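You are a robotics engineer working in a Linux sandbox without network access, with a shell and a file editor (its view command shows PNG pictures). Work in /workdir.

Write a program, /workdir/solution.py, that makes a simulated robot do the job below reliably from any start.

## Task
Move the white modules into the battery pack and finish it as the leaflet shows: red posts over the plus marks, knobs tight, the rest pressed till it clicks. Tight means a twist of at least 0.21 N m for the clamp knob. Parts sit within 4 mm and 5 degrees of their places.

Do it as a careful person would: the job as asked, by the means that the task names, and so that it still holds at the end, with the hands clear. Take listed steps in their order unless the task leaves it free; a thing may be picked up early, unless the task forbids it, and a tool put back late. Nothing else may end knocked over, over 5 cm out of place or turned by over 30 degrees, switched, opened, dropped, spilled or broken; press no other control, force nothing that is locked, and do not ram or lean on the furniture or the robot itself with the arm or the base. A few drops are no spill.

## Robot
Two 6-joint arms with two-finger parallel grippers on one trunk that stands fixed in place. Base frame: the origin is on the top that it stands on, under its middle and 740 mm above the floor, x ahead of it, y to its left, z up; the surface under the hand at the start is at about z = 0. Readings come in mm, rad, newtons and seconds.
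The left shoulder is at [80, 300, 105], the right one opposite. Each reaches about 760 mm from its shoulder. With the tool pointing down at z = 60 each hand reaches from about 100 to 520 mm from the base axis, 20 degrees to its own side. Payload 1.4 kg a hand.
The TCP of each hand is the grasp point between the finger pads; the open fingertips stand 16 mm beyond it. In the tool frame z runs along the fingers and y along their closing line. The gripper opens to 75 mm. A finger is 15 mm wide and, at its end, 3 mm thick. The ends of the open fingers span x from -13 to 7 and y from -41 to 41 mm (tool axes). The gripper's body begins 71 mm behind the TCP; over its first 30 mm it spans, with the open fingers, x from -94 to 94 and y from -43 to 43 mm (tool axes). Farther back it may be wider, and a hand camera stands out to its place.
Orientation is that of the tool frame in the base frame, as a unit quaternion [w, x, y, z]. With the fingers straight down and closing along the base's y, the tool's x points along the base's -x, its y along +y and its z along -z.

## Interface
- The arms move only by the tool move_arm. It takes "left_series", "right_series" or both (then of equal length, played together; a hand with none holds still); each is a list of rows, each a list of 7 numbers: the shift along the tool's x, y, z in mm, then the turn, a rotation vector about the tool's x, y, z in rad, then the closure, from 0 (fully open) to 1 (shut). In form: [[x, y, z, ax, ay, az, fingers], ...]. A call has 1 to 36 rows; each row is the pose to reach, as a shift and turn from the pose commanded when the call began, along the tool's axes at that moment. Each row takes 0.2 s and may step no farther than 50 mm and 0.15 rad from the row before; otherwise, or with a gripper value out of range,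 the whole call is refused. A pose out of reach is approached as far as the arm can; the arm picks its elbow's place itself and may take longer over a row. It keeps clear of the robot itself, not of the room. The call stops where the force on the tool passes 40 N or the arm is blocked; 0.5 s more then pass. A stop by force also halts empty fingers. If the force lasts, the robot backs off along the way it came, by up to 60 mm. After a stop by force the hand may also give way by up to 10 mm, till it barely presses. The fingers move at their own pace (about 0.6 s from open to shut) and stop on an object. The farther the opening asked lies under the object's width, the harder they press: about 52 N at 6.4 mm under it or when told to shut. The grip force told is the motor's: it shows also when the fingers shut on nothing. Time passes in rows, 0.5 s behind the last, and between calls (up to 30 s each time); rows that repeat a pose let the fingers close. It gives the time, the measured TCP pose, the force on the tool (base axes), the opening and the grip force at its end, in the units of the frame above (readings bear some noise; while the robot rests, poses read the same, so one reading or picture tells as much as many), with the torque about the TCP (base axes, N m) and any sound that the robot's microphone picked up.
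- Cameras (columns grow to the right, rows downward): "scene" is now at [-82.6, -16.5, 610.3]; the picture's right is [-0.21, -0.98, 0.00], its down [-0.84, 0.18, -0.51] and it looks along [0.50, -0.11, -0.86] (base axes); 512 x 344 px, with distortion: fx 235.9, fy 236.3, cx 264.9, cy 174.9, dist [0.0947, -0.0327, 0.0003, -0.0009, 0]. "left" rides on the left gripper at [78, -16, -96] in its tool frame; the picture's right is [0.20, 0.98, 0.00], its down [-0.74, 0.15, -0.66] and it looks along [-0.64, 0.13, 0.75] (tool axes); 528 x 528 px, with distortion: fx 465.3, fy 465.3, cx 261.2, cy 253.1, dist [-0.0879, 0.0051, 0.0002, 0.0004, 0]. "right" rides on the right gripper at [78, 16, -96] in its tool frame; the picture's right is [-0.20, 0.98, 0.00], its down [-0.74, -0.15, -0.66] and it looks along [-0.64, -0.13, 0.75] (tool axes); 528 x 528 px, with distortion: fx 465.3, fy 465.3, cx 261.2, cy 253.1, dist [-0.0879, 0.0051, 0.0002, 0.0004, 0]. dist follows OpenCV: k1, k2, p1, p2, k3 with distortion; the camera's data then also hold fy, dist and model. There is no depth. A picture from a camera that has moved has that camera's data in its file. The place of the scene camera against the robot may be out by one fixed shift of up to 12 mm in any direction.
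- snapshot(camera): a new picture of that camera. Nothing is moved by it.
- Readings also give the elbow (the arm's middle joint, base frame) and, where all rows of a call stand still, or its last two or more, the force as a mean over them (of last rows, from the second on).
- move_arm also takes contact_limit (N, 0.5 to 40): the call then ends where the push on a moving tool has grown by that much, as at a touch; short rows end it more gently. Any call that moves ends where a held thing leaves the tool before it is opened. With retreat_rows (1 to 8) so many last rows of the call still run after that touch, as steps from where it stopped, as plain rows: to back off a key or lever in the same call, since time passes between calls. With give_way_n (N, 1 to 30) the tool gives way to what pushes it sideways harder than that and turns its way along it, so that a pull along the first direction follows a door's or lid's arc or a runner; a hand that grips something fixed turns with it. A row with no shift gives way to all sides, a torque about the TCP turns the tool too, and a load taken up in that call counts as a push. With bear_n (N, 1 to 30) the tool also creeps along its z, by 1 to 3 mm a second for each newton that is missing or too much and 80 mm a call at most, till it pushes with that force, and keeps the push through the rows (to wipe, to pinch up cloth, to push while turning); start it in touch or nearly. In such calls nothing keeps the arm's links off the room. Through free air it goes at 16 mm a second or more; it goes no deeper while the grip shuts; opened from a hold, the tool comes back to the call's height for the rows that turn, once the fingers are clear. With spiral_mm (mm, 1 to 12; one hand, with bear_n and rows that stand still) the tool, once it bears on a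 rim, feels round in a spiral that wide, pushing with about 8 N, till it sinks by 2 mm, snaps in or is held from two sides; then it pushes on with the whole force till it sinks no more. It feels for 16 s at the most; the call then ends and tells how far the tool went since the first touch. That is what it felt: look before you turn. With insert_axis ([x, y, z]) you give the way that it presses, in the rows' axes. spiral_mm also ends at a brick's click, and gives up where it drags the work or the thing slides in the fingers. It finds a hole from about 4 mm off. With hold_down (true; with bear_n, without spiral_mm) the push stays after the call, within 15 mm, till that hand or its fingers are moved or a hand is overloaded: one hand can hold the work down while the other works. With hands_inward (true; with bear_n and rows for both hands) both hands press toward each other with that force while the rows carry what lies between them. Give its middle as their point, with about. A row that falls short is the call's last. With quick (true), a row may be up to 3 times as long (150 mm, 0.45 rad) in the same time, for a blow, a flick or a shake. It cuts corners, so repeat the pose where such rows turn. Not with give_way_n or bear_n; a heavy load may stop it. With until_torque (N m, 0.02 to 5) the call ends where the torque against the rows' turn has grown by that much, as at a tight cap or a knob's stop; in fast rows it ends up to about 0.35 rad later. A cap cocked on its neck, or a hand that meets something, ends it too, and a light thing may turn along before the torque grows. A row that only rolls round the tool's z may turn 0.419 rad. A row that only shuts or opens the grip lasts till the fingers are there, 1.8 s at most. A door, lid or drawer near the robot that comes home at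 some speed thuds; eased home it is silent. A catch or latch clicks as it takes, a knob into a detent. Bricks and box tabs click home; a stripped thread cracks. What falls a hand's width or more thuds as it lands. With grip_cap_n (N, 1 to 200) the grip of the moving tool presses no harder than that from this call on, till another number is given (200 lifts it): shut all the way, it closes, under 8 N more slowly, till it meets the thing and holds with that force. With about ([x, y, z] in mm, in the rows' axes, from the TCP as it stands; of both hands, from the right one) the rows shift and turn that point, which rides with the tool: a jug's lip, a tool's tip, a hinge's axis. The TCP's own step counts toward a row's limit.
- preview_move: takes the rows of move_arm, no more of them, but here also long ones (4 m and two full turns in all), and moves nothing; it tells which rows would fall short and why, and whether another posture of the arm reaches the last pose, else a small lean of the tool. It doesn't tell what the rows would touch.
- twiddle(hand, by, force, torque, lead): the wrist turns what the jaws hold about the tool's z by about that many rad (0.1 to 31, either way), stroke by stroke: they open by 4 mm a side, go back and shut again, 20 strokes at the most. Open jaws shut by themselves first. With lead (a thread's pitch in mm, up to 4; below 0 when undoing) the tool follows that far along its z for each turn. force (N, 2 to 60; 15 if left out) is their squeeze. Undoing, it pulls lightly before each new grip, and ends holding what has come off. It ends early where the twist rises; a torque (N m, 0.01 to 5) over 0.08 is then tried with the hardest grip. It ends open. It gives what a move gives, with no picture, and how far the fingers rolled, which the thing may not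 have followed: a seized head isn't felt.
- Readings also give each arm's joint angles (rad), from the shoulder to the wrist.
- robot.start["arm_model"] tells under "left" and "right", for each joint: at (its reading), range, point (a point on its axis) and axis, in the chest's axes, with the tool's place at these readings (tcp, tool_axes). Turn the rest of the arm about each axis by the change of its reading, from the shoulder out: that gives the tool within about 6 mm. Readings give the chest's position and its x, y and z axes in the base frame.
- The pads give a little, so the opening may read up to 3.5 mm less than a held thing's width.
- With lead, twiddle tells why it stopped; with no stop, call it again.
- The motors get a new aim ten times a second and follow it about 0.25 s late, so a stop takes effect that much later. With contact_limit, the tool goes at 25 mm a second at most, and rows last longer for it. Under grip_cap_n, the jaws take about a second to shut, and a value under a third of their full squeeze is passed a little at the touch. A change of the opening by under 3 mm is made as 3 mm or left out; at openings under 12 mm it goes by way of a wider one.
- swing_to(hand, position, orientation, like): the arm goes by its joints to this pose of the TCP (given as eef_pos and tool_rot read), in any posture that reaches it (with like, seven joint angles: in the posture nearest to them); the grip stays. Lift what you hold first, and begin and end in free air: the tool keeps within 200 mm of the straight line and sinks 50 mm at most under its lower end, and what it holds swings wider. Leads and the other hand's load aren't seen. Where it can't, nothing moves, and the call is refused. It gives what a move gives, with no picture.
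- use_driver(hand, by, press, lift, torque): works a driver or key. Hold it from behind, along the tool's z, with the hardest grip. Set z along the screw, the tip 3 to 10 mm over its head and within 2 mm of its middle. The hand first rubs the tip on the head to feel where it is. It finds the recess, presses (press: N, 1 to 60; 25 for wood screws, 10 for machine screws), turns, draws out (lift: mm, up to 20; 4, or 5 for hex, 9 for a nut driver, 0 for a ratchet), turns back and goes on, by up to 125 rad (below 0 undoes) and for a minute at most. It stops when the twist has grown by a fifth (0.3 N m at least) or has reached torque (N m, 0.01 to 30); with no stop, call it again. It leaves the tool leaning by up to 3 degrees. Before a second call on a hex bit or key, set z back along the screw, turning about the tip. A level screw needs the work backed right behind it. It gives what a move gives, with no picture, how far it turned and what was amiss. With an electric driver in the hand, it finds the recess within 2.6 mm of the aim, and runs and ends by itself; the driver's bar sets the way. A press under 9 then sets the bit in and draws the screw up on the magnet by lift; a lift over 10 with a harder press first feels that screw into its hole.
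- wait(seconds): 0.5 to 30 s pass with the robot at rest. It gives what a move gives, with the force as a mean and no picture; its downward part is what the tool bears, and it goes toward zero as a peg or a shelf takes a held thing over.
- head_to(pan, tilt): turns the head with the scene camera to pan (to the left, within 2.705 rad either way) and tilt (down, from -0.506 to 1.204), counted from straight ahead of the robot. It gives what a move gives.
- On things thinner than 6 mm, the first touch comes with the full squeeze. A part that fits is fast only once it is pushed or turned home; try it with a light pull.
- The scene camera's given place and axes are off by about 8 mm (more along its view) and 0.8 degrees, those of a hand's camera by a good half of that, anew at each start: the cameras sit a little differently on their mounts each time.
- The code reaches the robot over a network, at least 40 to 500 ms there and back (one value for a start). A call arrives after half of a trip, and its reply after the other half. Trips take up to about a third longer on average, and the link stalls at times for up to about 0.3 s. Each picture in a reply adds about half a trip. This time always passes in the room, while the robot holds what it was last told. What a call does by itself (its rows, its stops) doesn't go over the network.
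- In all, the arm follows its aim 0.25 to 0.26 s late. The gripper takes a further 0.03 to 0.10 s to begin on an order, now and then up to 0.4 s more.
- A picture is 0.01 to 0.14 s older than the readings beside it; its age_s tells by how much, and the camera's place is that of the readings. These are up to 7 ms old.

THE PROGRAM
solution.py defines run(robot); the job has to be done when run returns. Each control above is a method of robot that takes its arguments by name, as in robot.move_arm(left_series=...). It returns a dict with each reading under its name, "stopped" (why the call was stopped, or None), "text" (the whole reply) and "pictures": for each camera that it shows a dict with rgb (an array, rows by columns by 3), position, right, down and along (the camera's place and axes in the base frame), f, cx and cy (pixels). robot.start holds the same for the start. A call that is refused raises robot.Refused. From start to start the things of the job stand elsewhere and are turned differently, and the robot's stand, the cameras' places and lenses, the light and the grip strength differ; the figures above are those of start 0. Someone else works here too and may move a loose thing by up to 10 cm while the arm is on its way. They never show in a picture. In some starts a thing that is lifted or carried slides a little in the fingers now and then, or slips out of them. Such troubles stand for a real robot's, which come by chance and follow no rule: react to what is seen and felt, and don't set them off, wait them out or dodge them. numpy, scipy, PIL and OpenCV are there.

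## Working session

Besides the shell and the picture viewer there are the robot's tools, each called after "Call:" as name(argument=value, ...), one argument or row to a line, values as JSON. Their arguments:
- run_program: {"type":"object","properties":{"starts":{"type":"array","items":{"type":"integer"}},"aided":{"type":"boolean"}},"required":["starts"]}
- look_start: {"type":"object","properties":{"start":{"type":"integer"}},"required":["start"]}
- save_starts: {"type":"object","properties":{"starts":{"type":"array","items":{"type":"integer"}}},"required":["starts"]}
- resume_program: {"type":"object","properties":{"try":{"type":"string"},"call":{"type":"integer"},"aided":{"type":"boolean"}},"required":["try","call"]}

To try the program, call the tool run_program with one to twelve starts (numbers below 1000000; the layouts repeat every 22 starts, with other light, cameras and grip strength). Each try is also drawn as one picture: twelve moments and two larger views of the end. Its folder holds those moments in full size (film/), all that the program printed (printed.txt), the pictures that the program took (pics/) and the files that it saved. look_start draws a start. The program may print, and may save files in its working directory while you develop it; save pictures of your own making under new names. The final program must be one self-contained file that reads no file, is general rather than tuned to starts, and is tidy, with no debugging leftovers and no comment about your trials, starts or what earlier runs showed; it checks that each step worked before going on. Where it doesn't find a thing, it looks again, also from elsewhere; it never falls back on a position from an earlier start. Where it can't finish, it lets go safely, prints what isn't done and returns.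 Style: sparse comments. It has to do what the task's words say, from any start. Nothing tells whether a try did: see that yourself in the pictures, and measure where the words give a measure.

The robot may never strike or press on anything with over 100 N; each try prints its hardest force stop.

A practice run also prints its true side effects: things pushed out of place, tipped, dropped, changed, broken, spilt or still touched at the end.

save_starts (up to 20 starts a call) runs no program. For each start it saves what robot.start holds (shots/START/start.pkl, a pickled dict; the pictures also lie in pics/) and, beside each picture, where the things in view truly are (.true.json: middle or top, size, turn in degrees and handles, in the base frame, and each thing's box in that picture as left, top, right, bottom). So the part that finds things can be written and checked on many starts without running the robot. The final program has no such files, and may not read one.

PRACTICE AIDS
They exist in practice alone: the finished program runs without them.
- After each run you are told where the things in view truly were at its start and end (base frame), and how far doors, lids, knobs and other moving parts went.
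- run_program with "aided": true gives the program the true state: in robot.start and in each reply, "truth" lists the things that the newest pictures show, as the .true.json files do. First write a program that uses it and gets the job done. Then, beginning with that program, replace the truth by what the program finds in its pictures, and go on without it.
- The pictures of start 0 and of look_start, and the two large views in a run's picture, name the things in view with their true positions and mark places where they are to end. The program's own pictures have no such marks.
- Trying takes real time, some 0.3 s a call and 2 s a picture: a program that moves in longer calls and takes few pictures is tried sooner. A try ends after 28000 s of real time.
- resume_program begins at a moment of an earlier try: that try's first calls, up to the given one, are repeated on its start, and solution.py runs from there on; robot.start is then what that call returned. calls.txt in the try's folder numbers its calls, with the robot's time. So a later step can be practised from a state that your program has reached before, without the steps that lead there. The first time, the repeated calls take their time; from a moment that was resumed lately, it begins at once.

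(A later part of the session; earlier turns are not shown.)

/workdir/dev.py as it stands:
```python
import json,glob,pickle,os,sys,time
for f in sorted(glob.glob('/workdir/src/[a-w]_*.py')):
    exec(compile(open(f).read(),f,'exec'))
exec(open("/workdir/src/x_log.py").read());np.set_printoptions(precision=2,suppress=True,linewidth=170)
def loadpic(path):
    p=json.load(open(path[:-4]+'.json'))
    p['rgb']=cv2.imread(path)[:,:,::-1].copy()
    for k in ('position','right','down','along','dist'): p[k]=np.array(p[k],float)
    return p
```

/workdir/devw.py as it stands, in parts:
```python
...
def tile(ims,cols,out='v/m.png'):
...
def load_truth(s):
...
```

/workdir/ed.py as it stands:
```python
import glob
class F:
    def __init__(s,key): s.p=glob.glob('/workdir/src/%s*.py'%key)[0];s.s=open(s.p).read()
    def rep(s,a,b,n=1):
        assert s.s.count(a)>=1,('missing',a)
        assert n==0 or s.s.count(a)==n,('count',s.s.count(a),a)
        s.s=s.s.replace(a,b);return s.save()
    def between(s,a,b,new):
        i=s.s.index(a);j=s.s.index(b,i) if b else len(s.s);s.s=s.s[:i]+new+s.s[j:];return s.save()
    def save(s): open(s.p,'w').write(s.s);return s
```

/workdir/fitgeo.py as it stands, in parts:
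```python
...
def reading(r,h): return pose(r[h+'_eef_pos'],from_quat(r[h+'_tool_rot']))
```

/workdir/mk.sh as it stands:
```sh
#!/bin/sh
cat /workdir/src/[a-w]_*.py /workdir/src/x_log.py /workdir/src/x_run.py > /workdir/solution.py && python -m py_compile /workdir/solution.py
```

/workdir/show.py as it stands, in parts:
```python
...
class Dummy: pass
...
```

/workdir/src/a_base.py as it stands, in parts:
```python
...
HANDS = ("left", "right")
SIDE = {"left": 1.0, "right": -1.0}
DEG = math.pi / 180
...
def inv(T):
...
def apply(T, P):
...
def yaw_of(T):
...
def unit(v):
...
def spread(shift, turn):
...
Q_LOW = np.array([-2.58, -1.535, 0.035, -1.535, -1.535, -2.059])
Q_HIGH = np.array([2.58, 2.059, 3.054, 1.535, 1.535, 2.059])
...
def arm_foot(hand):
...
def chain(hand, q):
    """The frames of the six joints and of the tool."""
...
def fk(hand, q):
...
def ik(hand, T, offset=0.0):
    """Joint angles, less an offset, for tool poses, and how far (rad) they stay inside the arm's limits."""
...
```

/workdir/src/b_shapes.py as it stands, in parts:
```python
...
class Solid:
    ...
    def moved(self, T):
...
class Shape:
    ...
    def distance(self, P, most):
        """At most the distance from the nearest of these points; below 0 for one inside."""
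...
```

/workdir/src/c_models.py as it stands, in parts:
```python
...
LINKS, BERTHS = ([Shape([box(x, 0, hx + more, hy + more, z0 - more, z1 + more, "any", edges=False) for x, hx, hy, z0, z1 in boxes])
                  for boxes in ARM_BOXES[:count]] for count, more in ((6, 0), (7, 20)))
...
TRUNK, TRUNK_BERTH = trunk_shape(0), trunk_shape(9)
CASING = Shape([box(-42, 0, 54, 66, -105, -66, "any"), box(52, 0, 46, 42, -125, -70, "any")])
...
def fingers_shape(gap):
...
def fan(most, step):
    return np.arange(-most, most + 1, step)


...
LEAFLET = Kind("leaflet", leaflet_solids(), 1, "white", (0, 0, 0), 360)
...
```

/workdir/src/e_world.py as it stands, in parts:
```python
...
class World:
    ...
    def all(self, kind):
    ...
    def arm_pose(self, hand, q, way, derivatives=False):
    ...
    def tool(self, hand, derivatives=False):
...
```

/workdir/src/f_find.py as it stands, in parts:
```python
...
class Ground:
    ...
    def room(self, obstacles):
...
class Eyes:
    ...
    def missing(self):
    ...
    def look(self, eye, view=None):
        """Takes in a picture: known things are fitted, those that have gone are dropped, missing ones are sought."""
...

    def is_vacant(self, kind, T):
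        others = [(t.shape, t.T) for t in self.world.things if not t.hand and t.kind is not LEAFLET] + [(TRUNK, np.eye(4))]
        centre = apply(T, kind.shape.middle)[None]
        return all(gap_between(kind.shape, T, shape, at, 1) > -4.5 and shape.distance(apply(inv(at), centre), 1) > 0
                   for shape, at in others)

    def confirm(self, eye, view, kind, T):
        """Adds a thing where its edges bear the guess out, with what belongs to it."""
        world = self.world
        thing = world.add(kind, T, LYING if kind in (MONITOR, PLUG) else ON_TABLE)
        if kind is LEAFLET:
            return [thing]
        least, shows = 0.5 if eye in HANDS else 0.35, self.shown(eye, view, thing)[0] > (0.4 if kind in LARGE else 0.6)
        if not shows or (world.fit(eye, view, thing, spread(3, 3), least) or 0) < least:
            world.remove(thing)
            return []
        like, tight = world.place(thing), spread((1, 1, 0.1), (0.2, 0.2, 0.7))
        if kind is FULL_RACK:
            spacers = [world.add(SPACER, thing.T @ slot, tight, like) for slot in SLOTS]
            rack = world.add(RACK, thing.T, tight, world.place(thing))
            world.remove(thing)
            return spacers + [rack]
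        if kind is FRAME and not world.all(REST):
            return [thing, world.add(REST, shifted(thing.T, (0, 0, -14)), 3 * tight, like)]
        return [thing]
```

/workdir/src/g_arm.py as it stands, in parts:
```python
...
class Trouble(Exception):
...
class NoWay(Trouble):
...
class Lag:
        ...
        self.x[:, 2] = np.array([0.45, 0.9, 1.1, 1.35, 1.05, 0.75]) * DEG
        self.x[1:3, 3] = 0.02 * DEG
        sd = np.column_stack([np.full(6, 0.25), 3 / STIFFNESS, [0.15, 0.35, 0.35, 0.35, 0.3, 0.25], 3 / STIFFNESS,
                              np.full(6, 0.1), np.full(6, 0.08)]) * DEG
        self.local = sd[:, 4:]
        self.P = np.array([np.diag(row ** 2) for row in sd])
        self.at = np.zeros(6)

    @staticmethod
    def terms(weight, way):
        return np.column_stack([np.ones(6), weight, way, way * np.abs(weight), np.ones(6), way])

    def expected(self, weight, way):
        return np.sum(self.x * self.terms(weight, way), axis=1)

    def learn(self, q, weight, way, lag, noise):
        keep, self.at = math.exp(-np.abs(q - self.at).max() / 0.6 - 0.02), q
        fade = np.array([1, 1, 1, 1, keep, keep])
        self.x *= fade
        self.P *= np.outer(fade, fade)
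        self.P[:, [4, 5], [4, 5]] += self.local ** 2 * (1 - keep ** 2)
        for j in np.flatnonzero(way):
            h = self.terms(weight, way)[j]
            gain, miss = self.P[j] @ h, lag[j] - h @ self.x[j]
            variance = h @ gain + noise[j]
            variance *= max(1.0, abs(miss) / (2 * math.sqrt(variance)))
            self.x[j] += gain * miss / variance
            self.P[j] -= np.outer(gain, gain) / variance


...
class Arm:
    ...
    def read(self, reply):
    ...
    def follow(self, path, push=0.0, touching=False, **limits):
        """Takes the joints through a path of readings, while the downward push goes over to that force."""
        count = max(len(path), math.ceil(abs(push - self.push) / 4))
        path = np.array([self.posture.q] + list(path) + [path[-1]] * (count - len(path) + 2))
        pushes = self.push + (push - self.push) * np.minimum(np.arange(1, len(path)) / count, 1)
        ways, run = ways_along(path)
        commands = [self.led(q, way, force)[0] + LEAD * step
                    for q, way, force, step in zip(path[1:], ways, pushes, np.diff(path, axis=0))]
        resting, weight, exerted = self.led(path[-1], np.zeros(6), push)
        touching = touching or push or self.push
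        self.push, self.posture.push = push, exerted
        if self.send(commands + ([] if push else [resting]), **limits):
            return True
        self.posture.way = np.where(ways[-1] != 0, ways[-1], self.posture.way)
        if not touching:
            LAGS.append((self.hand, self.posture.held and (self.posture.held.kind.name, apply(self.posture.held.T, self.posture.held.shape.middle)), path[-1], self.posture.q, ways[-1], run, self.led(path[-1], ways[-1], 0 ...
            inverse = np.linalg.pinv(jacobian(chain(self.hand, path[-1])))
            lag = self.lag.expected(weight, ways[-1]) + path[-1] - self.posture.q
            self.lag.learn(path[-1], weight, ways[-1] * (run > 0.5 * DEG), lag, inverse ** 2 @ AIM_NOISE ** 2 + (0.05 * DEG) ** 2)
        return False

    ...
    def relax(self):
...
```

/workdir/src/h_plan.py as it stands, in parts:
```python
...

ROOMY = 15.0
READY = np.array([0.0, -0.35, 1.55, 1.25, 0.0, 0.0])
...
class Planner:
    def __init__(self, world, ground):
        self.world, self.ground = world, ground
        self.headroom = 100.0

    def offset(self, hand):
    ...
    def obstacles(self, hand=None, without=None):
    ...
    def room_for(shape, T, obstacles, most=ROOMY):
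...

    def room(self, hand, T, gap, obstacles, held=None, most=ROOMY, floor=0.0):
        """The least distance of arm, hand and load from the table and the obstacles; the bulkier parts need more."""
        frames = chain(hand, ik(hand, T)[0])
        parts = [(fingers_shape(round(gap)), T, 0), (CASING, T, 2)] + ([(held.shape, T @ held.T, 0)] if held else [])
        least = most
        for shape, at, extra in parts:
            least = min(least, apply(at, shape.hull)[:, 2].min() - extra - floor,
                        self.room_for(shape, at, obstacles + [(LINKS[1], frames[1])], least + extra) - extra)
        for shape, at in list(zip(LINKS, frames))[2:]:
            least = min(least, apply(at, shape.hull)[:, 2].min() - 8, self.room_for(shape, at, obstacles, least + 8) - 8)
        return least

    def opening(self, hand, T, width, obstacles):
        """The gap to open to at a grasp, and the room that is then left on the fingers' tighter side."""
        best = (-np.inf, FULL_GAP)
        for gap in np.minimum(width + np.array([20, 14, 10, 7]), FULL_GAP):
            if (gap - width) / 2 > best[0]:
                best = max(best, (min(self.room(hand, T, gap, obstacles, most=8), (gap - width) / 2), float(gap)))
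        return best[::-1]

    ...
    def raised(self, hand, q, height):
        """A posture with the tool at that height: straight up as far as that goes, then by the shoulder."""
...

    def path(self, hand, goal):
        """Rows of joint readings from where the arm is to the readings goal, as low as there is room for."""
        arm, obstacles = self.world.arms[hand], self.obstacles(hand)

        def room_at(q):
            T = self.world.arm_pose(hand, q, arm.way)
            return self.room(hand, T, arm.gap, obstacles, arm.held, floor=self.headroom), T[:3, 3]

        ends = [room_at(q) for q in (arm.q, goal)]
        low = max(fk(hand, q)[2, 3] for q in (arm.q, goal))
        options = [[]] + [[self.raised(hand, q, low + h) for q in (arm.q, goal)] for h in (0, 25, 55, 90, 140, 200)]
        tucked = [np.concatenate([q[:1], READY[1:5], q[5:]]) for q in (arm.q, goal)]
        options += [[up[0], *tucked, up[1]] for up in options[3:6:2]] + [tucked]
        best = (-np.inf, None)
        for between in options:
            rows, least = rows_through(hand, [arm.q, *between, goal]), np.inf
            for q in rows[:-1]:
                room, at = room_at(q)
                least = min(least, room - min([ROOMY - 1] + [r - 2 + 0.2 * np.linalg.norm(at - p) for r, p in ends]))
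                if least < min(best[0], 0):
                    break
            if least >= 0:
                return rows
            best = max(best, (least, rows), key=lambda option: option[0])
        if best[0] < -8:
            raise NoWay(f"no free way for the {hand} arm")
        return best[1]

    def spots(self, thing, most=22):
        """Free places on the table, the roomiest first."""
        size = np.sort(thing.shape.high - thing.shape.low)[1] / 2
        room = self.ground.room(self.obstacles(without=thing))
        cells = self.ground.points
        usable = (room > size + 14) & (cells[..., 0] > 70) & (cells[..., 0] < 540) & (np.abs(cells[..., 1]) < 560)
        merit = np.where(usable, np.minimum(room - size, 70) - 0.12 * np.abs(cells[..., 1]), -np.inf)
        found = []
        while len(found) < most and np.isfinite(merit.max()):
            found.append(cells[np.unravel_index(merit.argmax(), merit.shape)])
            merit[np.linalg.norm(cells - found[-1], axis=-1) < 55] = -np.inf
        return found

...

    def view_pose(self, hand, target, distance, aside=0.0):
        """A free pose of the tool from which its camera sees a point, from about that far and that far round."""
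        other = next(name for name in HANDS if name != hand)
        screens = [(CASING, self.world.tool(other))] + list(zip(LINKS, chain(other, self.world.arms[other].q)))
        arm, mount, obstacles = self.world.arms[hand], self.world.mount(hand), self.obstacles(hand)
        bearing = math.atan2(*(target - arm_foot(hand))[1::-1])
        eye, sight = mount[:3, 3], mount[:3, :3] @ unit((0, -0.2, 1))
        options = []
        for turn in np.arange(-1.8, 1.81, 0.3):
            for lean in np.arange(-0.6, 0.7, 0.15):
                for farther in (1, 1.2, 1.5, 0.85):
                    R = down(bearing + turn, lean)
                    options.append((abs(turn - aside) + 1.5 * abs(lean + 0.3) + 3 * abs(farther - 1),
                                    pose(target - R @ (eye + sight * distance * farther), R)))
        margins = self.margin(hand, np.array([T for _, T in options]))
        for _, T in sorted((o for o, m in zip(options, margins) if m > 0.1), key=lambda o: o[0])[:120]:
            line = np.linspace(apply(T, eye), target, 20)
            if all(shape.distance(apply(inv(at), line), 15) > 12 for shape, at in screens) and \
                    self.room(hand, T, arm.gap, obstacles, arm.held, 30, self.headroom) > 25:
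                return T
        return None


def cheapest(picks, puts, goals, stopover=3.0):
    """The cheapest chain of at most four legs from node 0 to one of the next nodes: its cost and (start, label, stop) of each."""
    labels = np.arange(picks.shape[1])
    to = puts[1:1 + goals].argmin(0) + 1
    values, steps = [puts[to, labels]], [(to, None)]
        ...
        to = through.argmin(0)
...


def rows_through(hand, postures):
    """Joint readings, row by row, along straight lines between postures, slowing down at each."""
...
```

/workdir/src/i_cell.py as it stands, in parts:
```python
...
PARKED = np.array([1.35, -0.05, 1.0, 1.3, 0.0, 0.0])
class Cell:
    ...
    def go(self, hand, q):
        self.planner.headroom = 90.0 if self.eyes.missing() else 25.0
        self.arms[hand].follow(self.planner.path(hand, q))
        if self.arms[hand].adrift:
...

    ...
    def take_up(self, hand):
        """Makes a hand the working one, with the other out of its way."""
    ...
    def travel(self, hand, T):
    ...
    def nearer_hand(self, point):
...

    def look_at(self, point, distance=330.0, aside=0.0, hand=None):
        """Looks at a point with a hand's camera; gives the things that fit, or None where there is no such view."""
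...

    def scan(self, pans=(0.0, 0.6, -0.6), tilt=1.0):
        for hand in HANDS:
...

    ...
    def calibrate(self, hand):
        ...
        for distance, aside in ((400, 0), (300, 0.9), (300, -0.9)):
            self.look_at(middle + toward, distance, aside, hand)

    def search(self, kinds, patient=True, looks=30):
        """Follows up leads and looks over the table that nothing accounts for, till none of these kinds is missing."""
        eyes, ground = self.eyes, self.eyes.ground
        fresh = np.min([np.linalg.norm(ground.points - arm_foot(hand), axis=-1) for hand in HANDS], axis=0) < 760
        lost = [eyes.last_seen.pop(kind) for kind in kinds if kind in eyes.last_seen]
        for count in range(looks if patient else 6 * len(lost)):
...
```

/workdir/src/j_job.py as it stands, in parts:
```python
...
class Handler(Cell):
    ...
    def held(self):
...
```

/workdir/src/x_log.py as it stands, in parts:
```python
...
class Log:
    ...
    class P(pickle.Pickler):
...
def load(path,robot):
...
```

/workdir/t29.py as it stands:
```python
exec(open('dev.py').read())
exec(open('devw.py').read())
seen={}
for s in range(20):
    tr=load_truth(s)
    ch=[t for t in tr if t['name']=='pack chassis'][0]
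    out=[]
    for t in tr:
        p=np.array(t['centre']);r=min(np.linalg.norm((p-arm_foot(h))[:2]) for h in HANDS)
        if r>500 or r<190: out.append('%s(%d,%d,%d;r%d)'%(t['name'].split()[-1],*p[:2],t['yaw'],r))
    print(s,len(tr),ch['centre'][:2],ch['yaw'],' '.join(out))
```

```bash
cd /workdir; export OMP_NUM_THREADS=1 OPENBLAS_NUM_THREADS=1; python t29.py; python - <<'E'
exec(open('devw.py').read())
for t in load_truth(0): print(t)
E
```

```text
0 16 [293.0, -150.0] 95.0 module(636,200,-49;r584) link(604,-516,148;r585)
1 16 [328.0, -159.0] -91.0 module(574,156,141;r533) spacer(488,-573,-90;r507)
2 16 [334.0, 282.0] -89.0 module(635,540,100;r623) spacer(494,23,-94;r514) spacer(491,-21,-94;r513) knob(57,139,-149;r161)
3 16 [330.0, 54.0] -92.0 module(249,310,-99;r189) link(587,-388,56;r534) link(191,-180,160;r177)
4 16 [221.0, -51.0] -88.0 module(204,203,-63;r173) frame(505,-29,-93;r521)
5 16 [245.0, 0.0] -79.0 link(175,-301,-118;r115) cap(631,-296,157;r571)
6 16 [258.0, 122.0] 93.0 module(352,717,122;r509) link(123,-149,-138;r163) link(533,-63,88;r529)
7 16 [272.0, 122.0] 89.0 module(199,427,-109;r188) module(541,487,-91;r516)
8 16 [277.0, -45.0] -91.0 module(188,292,-96;r128) knob(110,-430,113;r139) link(182,-289,-179;r122)
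9 16 [339.0, 79.0] -91.0 module(221,360,-87;r171) link(181,-190,20;r163)
10 16 [280.0, 16.0] 109.0 frame(492,11,-87;r519) knob(106,-433,-137;r140) link(44,-161,-22;r139)
11 16 [331.0, 147.0] -92.0 module(173,340,-8;r119) module(653,496,64;r624) knob(662,-171,-4;r615) link(142,171,-130;r152) link(189,-321,-149;r130)
12 16 [332.0, -266.0] -88.0 module(64,-125,2;r175) spacer(415,-671,-97;r513) knob(193,-394,27;r162)
13 16 [321.0, 150.0] -90.0 module(143,411,12;r138) knob(583,-140,-64;r546) link(120,153,-19;r158)
14 16 [334.0, 279.0] -88.0 module(639,540,-1;r626)
15 16 [295.0, 252.0] -95.0 module(330,768,99;r540) knob(537,-83,-69;r524) link(111,-127,-152;r180)
16 16 [329.0, 146.0] -89.0 module(610,609,-158;r630)
17 16 [310.0, 48.0] -92.0 frame(507,34,-94;r520) knob(159,-442,91;r173) link(92,-154,55;r149) link(603,-277,-21;r543)
18 16 [280.0, -127.0] -91.0 link(454,-640,90;r520)
19 16 [227.0, 240.0] -87.0 chassis(227,240,-87;r177) link(-9,142,95;r172)
{'name': 'pack chassis', 'centre': [293.0, -150.0, 42.0], 'size': [352.0, 180.0, 84.0], 'yaw': 95.0, 'tilt': 0, 'foot_top_z': [0.0, 84.0]}
{'name': 'pack module', 'centre': [167.0, 98.0, 36.0], 'size': [50.0, 116.0, 72.0], 'yaw': -110.0, 'tilt': 0, 'foot_top_z': [0.0, 72.0]}
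{'name': 'pack module', 'centre': [284.0, 208.0, 36.0], 'size': [50.0, 116.0, 72.0], 'yaw': -100.0, 'tilt': 0, 'foot_top_z': [0.0, 72.0]}
{'name': 'pack module', 'centre': [427.0, 112.0, 36.0], 'size': [50.0, 116.0, 72.0], 'yaw': -103.0, 'tilt': 0, 'foot_top_z': [0.0, 72.0]}
{'name': 'pack module', 'centre': [636.0, 200.0, 36.0], 'size': [50.0, 116.0, 72.0], 'yaw': -49.0, 'tilt': 0, 'foot_top_z': [0.0, 72.0]}
{'name': 'cooling spacer', 'centre': [449.0, -369.0, 47.0], 'size': [13.0, 95.0, 81.0], 'yaw': -94.0, 'tilt': 0, 'foot_top_z': [6.0, 87.0]}
{'name': 'cooling spacer', 'centre': [446.0, -413.0, 47.0], 'size': [13.0, 95.0, 81.0], 'yaw': -94.0, 'tilt': 0, 'foot_top_z': [6.0, 87.0]}
{'name': 'cooling spacer', 'centre': [443.0, -457.0, 47.0], 'size': [13.0, 95.0, 81.0], 'yaw': -94.0, 'tilt': 0, 'foot_top_z': [6.0, 87.0]}
{'name': 'cooling spacer', 'centre': [441.0, -501.0, 47.0], 'size': [13.0, 95.0, 81.0], 'yaw': -94.0, 'tilt': 0, 'foot_top_z': [6.0, 87.0]}
{'name': 'cooling spacer', 'centre': [438.0, -545.0, 47.0], 'size': [13.0, 95.0, 81.0], 'yaw': -94.0, 'tilt': 0, 'foot_top_z': [6.0, 87.0], 'box': [418, 389, 443, 458]}
{'name': 'clamp frame', 'centre': [477.0, -137.0, 18.0], 'size': [352.0, 54.0, 8.0], 'yaw': -97.0, 'tilt': 0, 'foot_top_z': [14.0, 22.0]}
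{'name': 'clamp knob', 'centre': [348.0, -430.0, 15.0], 'size': [30.0, 29.0, 30.0], 'yaw': 135.0, 'tilt': 0, 'foot_top_z': [0.0, 30.0]}
{'name': 'clamp knob', 'centre': [306.0, -609.0, 15.0], 'size': [30.0, 29.0, 30.0], 'yaw': 11.0, 'tilt': 0, 'foot_top_z': [0.0, 30.0], 'box': [328, 239, 382, 301]}
{'name': 'busbar link', 'centre': [395.0, -650.0, 9.0], 'size': [88.0, 20.0, 18.0], 'yaw': -166.0, 'tilt': 0, 'foot_top_z': [0.0, 18.0], 'box': [264, 300, 330, 388]}
{'name': 'busbar link', 'centre': [250.0, -429.0, 9.0], 'size': [88.0, 20.0, 18.0], 'yaw': -180.0, 'tilt': 0, 'foot_top_z': [0.0, 18.0]}
{'name': 'busbar link', 'centre': [604.0, -516.0, 9.0], 'size': [88.0, 20.0, 18.0], 'yaw': 148.0, 'tilt': 0, 'foot_top_z': [0.0, 18.0], 'box': [410, 447, 445, 476]}
```

View /workdir/start0/pics/000_scene.png

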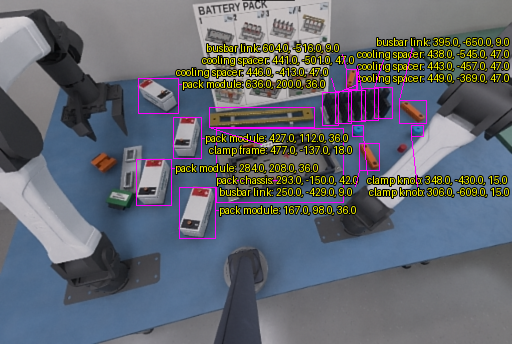

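```bash
cd /workdir && export OMP_NUM_THREADS=1 OPENBLAS_NUM_THREADS=1; ls runs | tail -8; ls runs/025_start10 | head -40; grep -v "^[0-9]* search" runs/025_start10/dbg.txt | tail -30 | cut -c1-200; cat > t30.py <<'E'
exec(open('show.py').read())
job=load('runs/025_start10/ck_end.pkl',Dummy())
W=job.world;P=job.planner
for t in W.things: print(t,t.T[:3,3],'%.0f'%(yaw_of(t.T)/DEG),t.hand)
for h in HANDS:
    print(h,W.arms[h].q,W.tool(h)[:3,3],P.room(h,W.tool(h),W.arms[h].gap,P.obstacles(h),W.arms[h].held),job.parked)
E
python t30.py
```

```text
021_start17
022_start17
023_start17
024_start17
025_start0
025_start10
025_start3
025_start6
calls.txt
ck_100.pkl
ck_109.pkl
ck_125.pkl
ck_200.pkl
ck_257.pkl
ck_46.pkl
ck_55.pkl
ck_66.pkl
ck_69.pkl
ck_86.pkl
ck_end.pkl
dbg.txt
film
film.png
lags.pkl
log.pkl
pics
printed.txt
solution.py
120 over [1.5 0.7 19.5 | 0.1 -0.3 -0.1] down [0.4 -0.2 -0.2 | -0.2 -0.5 -0.1] []
121 press 8 [251.7  36.8  58.8] []
125 ---
200 TROUBLE no module was found within reach
200 ---
257 TROUBLE no free way for the right arm
257 ---
257 TROUBLE no free way for the right arm
257 ---
257 TROUBLE no free way for the right arm
257 ---
257 TROUBLE no free way for the right arm
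257 ---
257 TROUBLE no free way for the right arm
257 ---
257 TROUBLE no free way for the right arm
257 ---
257 TROUBLE no free way for the right arm
257 ---
257 TROUBLE no free way for the right arm
257 ---
257 TROUBLE no free way for the right arm
257 ---
257 TROUBLE no free way for the right arm
257 ---
257 TROUBLE no free way for the right arm
257 ---
257 TROUBLE no free way for the right arm
257 ---
257 TROUBLE no free way for the right arm
chassis [262.4    5.27  -0.08] 108 None
cooling spacer [ 474.43 -397.34    5.73] 96 None
cooling spacer [ 470.32 -353.73    5.7 ] 96 None
cooling spacer [ 465.87 -309.96    5.68] 96 None
cooling spacer [ 461.6  -266.11    5.62] 96 None
cooling spacer [ 457.26 -222.28    5.58] 96 None
spacer rack [ 466.26 -310.03   -0.06] 96 None
module [232.15 100.06  10.1 ] -72 None
clamp frame [497.69   5.31  13.76] 93 None
frame rest [497.84   5.22   0.03] 93 None
module [251.67  36.96   9.82] 108 None
module [272.41 -25.83  10.38] -72 None
leaflet [610.  24.   0.] -89 None
red cap [ 218.27 -385.23    0.06] 2 None
cell monitor [419.43 440.8   10.48] -179 None
plug stand [367.46 462.41   0.1 ] 1 None
service plug [575.54 318.3   11.52] -53 None
clamp knob [ 571.09 -468.68    0.12] -6 None
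busbar link [ 314.69 -332.48    0.05] 96 None
busbar link [ 377.61 -473.61    0.02] 149 None
black cap [ 241.18 -547.79   -0.03] -6 None
clamp knob [ 108.41 -435.69    0.01] 11 None
busbar link [  47.33 -162.18   -0.01] 158 None
left [ 1.34 -0.05  1.    1.3  -0.01 -0.  ] [133.77 627.52 379.37] 15.0 {'left'}
right [ 2.01 -0.35  1.98  1.42 -0.05  1.99] [ -55.23 -137.12  152.25] 15.0 {'left'}
```

```bash
cd /workdir && export OMP_NUM_THREADS=1 OPENBLAS_NUM_THREADS=1; cat > e1.py <<'E'
from ed import F
h=F('h')
h.rep('''        self.headroom = 100.0
''','')
h.rep("ROOMY = 15.0","ROOMY, HEADROOM = 15.0, 88.0")
h.between('''    def room(self, hand, T, gap, obstacles, held=None''','''    def opening(''','''    @staticmethod
    def hand_parts(T, gap, held):
        return [(fingers_shape(round(gap)), T, 0), (CASING, T, 2)] + ([(held.shape, T @ held.T, 0)] if held else [])

    def lowest(self, T, gap, held):
        return min(apply(at, shape.hull)[:, 2].min() - extra for shape, at, extra in self.hand_parts(T, gap, held))

    def room(self, hand, T, gap, obstacles, held=None, most=ROOMY):
        """The least distance of arm, hand and load from the table and the obstacles; the bulkier parts need more."""
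        frames = chain(hand, ik(hand, T)[0])
        least = min(most, self.lowest(T, gap, held))
        for shape, at, extra in self.hand_parts(T, gap, held):
            least = self.room_for(shape, at, obstacles + [(LINKS[1], frames[1])], least + extra) - extra
        for shape, at in list(zip(LINKS, frames))[2:]:
            least = min(least, apply(at, shape.hull)[:, 2].min() - 8, self.room_for(shape, at, obstacles, least + 8) - 8)
        return least

''')
h.between('''    def path(self, hand, goal):''','''    def spots(''','''    def detours(self, hand, start, goal):
        """Postures to go by, the plainest first."""
        low = max(fk(hand, q)[2, 3] for q in (start, goal))
        yield []
        ups = [[self.raised(hand, q, low + h) for q in (start, goal)] for h in (0, 25, 55, 90, 140, 200)]
        yield from ups
        tucked = [np.concatenate([q[:1], READY[1:5], q[5:]]) for q in (start, goal)]
        yield from ([up[0], *tucked, up[1]] for up in ups[2:5:2])
        yield tucked
        for count in range(120):
            up = ups[count % 4]
            between = [np.clip(q + self.world.rng.normal(size=6) * (0.5, 0.3, 0.4, 0.4, 0.3, 0.6), Q_LOW + 0.45, Q_HIGH - 0.1) for q in up]
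            yield [up[0], *between[count % 3 // 2:2 - count % 3 % 2], up[1]]

    def path(self, hand, goal):
        """Rows of joint readings from where the arm is to the readings goal, high enough for what may have been moved."""
        arm, obstacles = self.world.arms[hand], self.obstacles(hand)

        def survey(q):
            T = self.world.arm_pose(hand, q, arm.way)
            return self.room(hand, T, arm.gap, obstacles, arm.held), self.lowest(T, arm.gap, arm.held), T[:3, 3]

        rooms, heights, ends = map(np.array, zip(survey(arm.q), survey(goal)))
        best = (np.inf, None)
        for count, between in enumerate(self.detours(hand, arm.q, goal)):
            rows, lack = rows_through(hand, [arm.q, *between, goal]), 0.0
            for q in rows[:-1]:
                room, height, at = survey(q)
                far = np.linalg.norm(ends - at, axis=1)
                lack = max(lack, min(ROOMY - 1, *(rooms - 2 + 0.2 * far)) - room, 0.2 * (min(HEADROOM, *(heights - 6 + 0.6 * far)) - height))
                lack = lack if room > min(7, *(rooms - 2 + 0.05 * far)) else np.inf
                if lack >= best[0]:
                    break
            best = min(best, (lack, rows), key=lambda option: option[0])
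            if best[0] <= 0.3 * max(count - 8, 0):
                return best[1]
        raise NoWay(f"no free way for the {hand} arm")

''')
h.between('''    def view_pose(''','''

def cheapest(''','''    def view_pose(self, hand, target, distance, aside=0.0):
        """A free pose of the tool from which its camera sees a point, from about that far and that far round."""
        other = next(name for name in HANDS if name != hand)
        screens = [(TRUNK, np.eye(4)), (CASING, self.world.tool(other))] + list(zip(LINKS, chain(other, self.world.arms[other].q)))
        arm, mount, obstacles = self.world.arms[hand], self.world.mount(hand), self.obstacles(hand)
        bearing = math.atan2(*(target - arm_foot(hand))[1::-1])
        eye, sight = mount[:3, 3], mount[:3, :3] @ unit((0, -0.2, 1))
        grid = np.meshgrid(fan(3.0, 0.3), fan(0.75, 0.15), fan(0.6, 0.3), (0.7, 0.85, 1, 1.2, 1.5))
        turn, lean, tilt, farther = (values.ravel() for values in grid)
        tools = np.tile(np.eye(4), (len(turn), 1, 1))
        tools[:, :3, :3] = Rotation.from_euler("ZYX", np.column_stack([bearing + turn, math.pi - lean, tilt])).as_matrix()
        tools[:, :3, 3] = target - np.einsum("nij,nj->ni", tools[:, :3, :3], eye + sight * distance * farther[:, None])
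        q, margins = ik(hand, tools, self.offset(hand))
        costs = np.abs(turn - aside) + 1.5 * np.abs(lean + 0.3) + 3 * np.abs(farther - 1) + 2 * np.abs(tilt)
        usable = np.flatnonzero((margins > 0.1) & (q[:, 0] * SIDE[hand] > -1.75) & (tools[:, 2, 3] > HEADROOM + 30))
        for k in usable[np.argsort(costs[usable])][:300]:
            line = np.linspace(apply(tools[k], eye), target, 20)[:-1]
            own = list(zip(LINKS, chain(hand, q[k])))[:2]
            if all(shape.distance(apply(inv(at), line), 15) > 8 for shape, at in screens + own) and \\
                    self.room(hand, tools[k], arm.gap, obstacles, arm.held, 30) > 25:
                return tools[k]
        return None
''')
F('c').rep("np.arange(-most, most + 1, step)","np.arange(-most, most + step / 2, step)")
i=F('i')
i.rep('''        self.planner.headroom = 90.0 if self.eyes.missing() else 25.0
''','')
i.between('''    def look_at(''','''    def scan(''','''    def look_at(self, point, distance=330.0, aside=0.0, hands=HANDS):
        """Looks at a point with a hand's camera; gives the things that fit, or None where there is no such view."""
        point = np.asarray(point, float)
        for hand in sorted(hands, key=lambda hand: hand != self.nearer_hand(point)):
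            if np.linalg.norm(point - arm_foot(hand)) < 900:
                self.take_up(hand)
                T = self.planner.view_pose(hand, point, distance, aside)
                with contextlib.suppress(NoWay):
                    if T is not None:
                        self.travel(hand, T)
                        return self.eyes.look(hand)
        return None

''')
i.rep("distance, aside, hand)\n\n    def search","distance, aside, [hand])\n\n    def search")
i.rep('''axis=0) < 760
''','''axis=0) < 740
        for leaflet in self.world.all(LEAFLET):
            x, y, _ = np.moveaxis(apply(inv(leaflet.T), ground.points), -1, 0)
            fresh &= (np.abs(x) > 235 + 0.4 * y) | (y < -15)
''')
g=F('g')
g.rep('''        if not touching:
            LAGS''','''        if not touching:
            if np.linalg.norm(fk(self.hand, path[-1])[:3, 3] - self.reading[:3, 3]) > 22:
                self.relax()
                raise Trouble(f"the {self.hand} arm is held up")
            LAGS''')
f=F('f')
f.rep('''    def is_vacant(self, kind, T):''','''    def is_vacant(self, kind, T, overlap=10.0, without=None):''')
f.rep('''if not t.hand and t.kind is not LEAFLET] + [(TRUNK, np.eye(4))]
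        centre''','''if not t.hand and t.kind is not LEAFLET and t is not without]
        centre''')
f.rep('''> -4.5 and shape.distance(apply(inv(at), centre), 1) > 0
                   for shape, at in others)''','''> -overlap and shape.distance(apply(inv(at), centre), 1) > 0
                   for shape, at in others + [(TRUNK, np.eye(4))])''')
f.rep('''spread(3, 3), least) or 0) < least:''','''spread(3, 3), least) or 0) < least or not self.is_vacant(kind, thing.T, 4.5, thing):''')
E
python e1.py && ./mk.sh && cat > t30.py <<'E'
exec(open('show.py').read())
job=load('runs/025_start10/ck_end.pkl',Dummy())
W=job.world;P=job.planner
t0=time.time();r=P.path('right',PARKED*(-1,1,1,1,1,1));print(len(r),time.time()-t0)
for p in [(130,-150),(60,-160),(110,-430),(0,-150),(175,-301),(-9,142),(57,139),(-30,-420),(700,-600),(300,-850),(90,0)]:
    for h in HANDS:
        t0=time.time();T=P.view_pose(h,np.array([*p,0.]),330)
        print(p,h,None if T is None else (T[:3,3].round(),ik(h,T)[0]),'%.2f'%(time.time()-t0))
import pickle
for d in glob.glob('runs/025*'):
    L=pickle.load(open(d+'/lags.pkl','rb'))
    m=np.array([np.linalg.norm(fk(l[0],l[2])[:3,3]-fk(l[0],l[3])[:3,3]) for l in L]);print(d,np.sort(m)[-8:],m[:6])
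E
python t30.py
```

```text
Traceback (most recent call last):
  File "/workdir/t30.py", line 4, in <module>
    t0=time.time();r=P.path('right',PARKED*(-1,1,1,1,1,1));print(len(r),time.time()-t0)
                     ~~~~~~^^^^^^^^^^^^^^^^^^^^^^^^^^^^^^^
  File "/workdir/src/h_plan.py", line 125, in path
    raise NoWay(f"no free way for the {hand} arm")
NoWay: no free way for the right arm
```

```bash
cd /workdir && export OMP_NUM_THREADS=1 OPENBLAS_NUM_THREADS=1; cat > t31.py <<'E'
exec(open('show.py').read())
job=load('runs/025_start10/ck_end.pkl',Dummy())
W=job.world;P=job.planner;arm=W.arms['right'];obs=P.obstacles('right')
for k,b in enumerate(P.detours('right',arm.q,PARKED*(-1,1,1,1,1,1))):
    rows=rows_through('right',[arm.q,*b,PARKED*(-1,1,1,1,1,1)])
    print(k,[int(P.room('right',W.arm_pose('right',q,arm.way),75,obs)) for q in rows][:30])
    if k>12: break
E
python t31.py
```

```text
0 [15, 15, 4, 11, 1, 0, 15, 15, 15, 15, 15, 15, 15, 15, 15, 15, 15, 15, 15, 15, 15, 15, 15, 15, 15, 15, 15, 15, 15, 15]
1 [15, 15, 15, 15, 15, 15, 15, -11, -31, -28, -28, -29, -30, -31, -31, -23, -15, 15, 15, 15, 15, 15, 15, 15, 15, 15, 15, 15, 15, 15]
2 [15, 15, 15, 15, 15, 15, 15, -11, -31, -28, -28, -29, -30, -31, -29, -29, -10, -8, 15, 15, 15, 15, 15, 15, 15, 15, 15, 15, 15, 15]
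3 [15, 15, 15, 15, 15, 15, 15, -11, -31, -28, -28, -29, -30, -31, -29, -29, -20, -13, -8, 15, 15, 15, 15, 15, 15, 15, 15, 15, 15, 15]
4 [15, 15, 15, 15, 15, 15, 15, -11, -31, -28, -28, -29, -30, -31, -30, -30, -29, -27, -13, -15, -19, 15, 15, 15, 15, 15, 15, 15, 15, 15]
5 [15, 15, 15, 15, 15, 15, 15, -11, -31, -28, -28, -28, -30, -31, -30, -29, -30, -31, -31, -31, -31, -30, -29, -29, -30, -28, -20, -15, -9, -2]
6 [15, 15, 15, 15, 15, 15, 15, -11, -31, -28, -28, -28, -29, -29, -30, -31, -30, -23, -24, -25, -26, -27, -27, -27, -28, -30, -29, -30, -31, -29]
7 [15, 15, 15, 15, 15, 15, 15, -11, -31, -28, -28, -29, -29, 15, 15, 15, 15, -4, -21, -26, -30, -9, -3, -10, 8, 15, 15, 15, 15, 15]
8 [15, 15, 15, 15, 15, 15, 15, -11, -31, -28, -28, -29, -29, 15, 15, 15, 15, -4, -21, -26, -30, -9, -3, -10, 8, 15, 15, 15, 15, 15]
9 [15, 15, 9, 3, -2, -13, -21, -25, -26, -30, -9, -3, -10, 8, 15, 15, 15, 15, 15, 15, 15, 15, 15, 15, 15, 15, 15, 15, 15, 15]
10 [15, 15, 15, 15, 15, 15, 15, -11, -31, -28, -28, -29, -31, -30, -25, -25, -26, -28, -30, -28, -25, -23, -19, -20, -16, -11, -7, -5, 0, 2]
11 [15, 15, 15, 15, 15, 15, 15, -11, -31, -28, -28, -29, -31, -30, -27, -9, -6, 15, 15, 15, 15, 15, 15, 15, 15, 15, 15, 15, 15, 15]
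12 [15, 15, 15, 15, 15, 15, 15, -11, -31, -28, -28, -29, -30, -31, -29, -30, -30, -30, -31, -26, -19, -12, -4, -2, -22, -27, 15, 15, 15, 15]
13 [15, 15, 15, 15, 15, 15, 15, -11, -31, -28, -28, -29, -31, -29, 15, 15, 15, 15, 15, 15, 15, 15, 15, 15, 15, 15, 15, 15, 15, 15]
```

```bash
cd /workdir && export OMP_NUM_THREADS=1 OPENBLAS_NUM_THREADS=1; cat > e1.py <<'E'
from ed import F
h=F('h')
h.between('''        for count in range(120):''','''    def path(''','''        rng = self.world.rng
        for _ in range(150):
            ends = [((start, goal), *ups)[k][side] for side, k in enumerate(rng.integers(0, 4, 2))]
            between = np.clip(ends + rng.normal(size=(2, 6)) * (0.5, 0.3, 0.4, 0.4, 0.3, 0.6), Q_LOW + 0.45, Q_HIGH - 0.1)
            yield [ends[0], *between[rng.random(2) < 0.65], ends[1]]

''')
E
python e1.py && ./mk.sh && python t30.py
```

```text
51 0.29596638679504395
(130, -150) left (array([170., -17., 152.]), array([-1.22,  0.17,  1.52,  1.24,  0.21,  0.77])) 0.05
(130, -150) right (array([  50., -155.,  139.]), array([ 1.52, -0.48,  2.11,  1.46,  0.14,  1.28])) 0.02
(60, -160) left (array([171., -45., 130.]), array([-1.17,  0.27,  1.49,  1.25,  0.43,  1.27])) 0.09
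(60, -160) right None 0.01
(110, -430) left (array([ 240., -131.,  177.]), array([-1.07,  0.63,  0.81,  1.36,  0.51,  0.95])) 0.02
(110, -430) right None 0.01
(0, -150) left (array([ 73.,  75., 134.]), array([-1.36, -0.51,  2.22,  0.93,  0.35,  0.55])) 0.09
(0, -150) right (array([ -36., -142.,  156.]), array([ 1.74, -0.38,  2.04,  1.48, -0.15,  1.59])) 0.01
(175, -301) left (array([ 172., -141.,  130.]), array([-1.3 ,  0.49,  1.21,  1.02,  0.16,  0.35])) 0.02
(175, -301) right None 0.01
(-9, 142) left None 0.01
(-9, 142) right (array([ 85.,  39., 156.]), array([ 1.37,  0.35,  1.29,  1.45, -0.42, -0.69])) 0.04
(57, 139) left None 0.02
(57, 139) right (array([ 72.,  29., 177.]), array([ 1.55,  0.28,  1.28,  1.44, -0.05, -0.32])) 0.01
(-30, -420) left None 0.02
(-30, -420) right None 0.02
(700, -600) left None 0.01
(700, -600) right (array([ 498., -477.,  141.]), array([-0.38,  0.4 ,  1.35,  0.79,  0.03,  0.05])) 0.01
(300, -850) left None 0.01
(300, -850) right (array([ 254., -699.,  137.]), array([-1.11,  0.42,  1.28,  0.99,  0.02,  0.04])) 0.01
(90, 0) left (array([ 55., 134., 152.]), array([-1.6 , -0.51,  2.08,  1.27, -0.04, -0.13])) 0.01
(90, 0) right (array([  61., -107.,  177.]), array([ 1.56, -0.25,  1.81,  1.42,  0.01,  0.09])) 0.01
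runs/025_start10 [ 7.42  8.15  8.83  9.17  9.99 10.36 10.4  11.42] [2.85 1.98 3.35 0.42 3.37 1.32]
runs/025_start6 [63.54 70.8  74.08 74.42 74.45 74.5  74.53 74.58] [2.43 2.87 3.74 5.74 2.07 1.71]
runs/025_start0 [4.03 4.44 5.33 5.55 6.35 6.78 7.42 9.88] [1.87 0.56 6.35 2.32 3.05 4.03]
runs/025_start3 [ 5.99  6.39  6.94  6.99  7.21  7.66 12.31 42.05] [2.57 1.33 1.09 5.99 2.08 2.22]
```

```bash
cd /workdir && export OMP_NUM_THREADS=1 OPENBLAS_NUM_THREADS=1; cat > t31.py <<'E'
exec(open('show.py').read())
L=pickle.load(open('runs/025_start3/lags.pkl','rb'))
for i,l in enumerate(L):
    m=np.linalg.norm(fk(l[0],l[2])[:3,3]-fk(l[0],l[3])[:3,3])
    if m>12: print(i,len(L),l[0],l[1],fk(l[0],l[2])[:3,3],fk(l[0],l[3])[:3,3],l[2],l[3])
E
python t31.py; grep -n "KEYS\|STOPPED" runs/025_start3/dbg.txt | cut -c1-300; echo '{"parts":0}' > cfg.json
```

```text
34 257 left ('module', array([ 0.22, -0.25, 16.28])) [347.51  12.87  99.73] [348.   10.8  87.6] [-0.75  0.49  1.29  1.19 -0.1  -0.75] [-0.75  0.52  1.3   1.17 -0.1  -0.76]
158 257 right None [ 552.62 -230.75   86.74] [ 594.4 -227.9   90.6] [ 0.05  1.01  0.48  1.61 -0.01  1.63] [ 0.05  1.02  0.46  1.45 -0.02  1.63]
142:394 STOPPED stopped in row 4 (right hand): the torque grew by the amount asked
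164:518 STOPPED stopped in row 28 (left hand): the torque grew by the amount asked
173:534 STOPPED stopped in row 30 (right hand): the torque grew by the amount asked
193:564 KEYS {'heard': 'snap'}
205:590 KEYS {'heard': 'snap'}
222:639 KEYS {'heard': 'snap'}
233:662 KEYS {'heard': 'snap'}
242:684 KEYS {'heard': 'snap'}
```

```bash
cd /workdir && export OMP_NUM_THREADS=1 OPENBLAS_NUM_THREADS=1; cat > e1.py <<'E'
from ed import F
g=F('g')
g.rep('''            target = np.clip(target, Q_LOW + (0.01, 0.01, 0.4, 0.01, 0.01, 0.01), Q_HIGH - 0.01)
            T = fk(self.hand, target)
''','''            T = fk(self.hand, within_limits(target))
''')
g.rep("fk(self.hand, path[-1])[:3, 3] - self.reading","fk(self.hand, within_limits(path[-1]))[:3, 3] - self.reading")
g.rep('''def eased(count):''','''def within_limits(q):
    return np.clip(q, Q_LOW + (0.01, 0.01, 0.4, 0.01, 0.01, 0.01), Q_HIGH - 0.01)


def eased(count):''')
E
python e1.py && ./mk.sh
```

```text
(no output)
```

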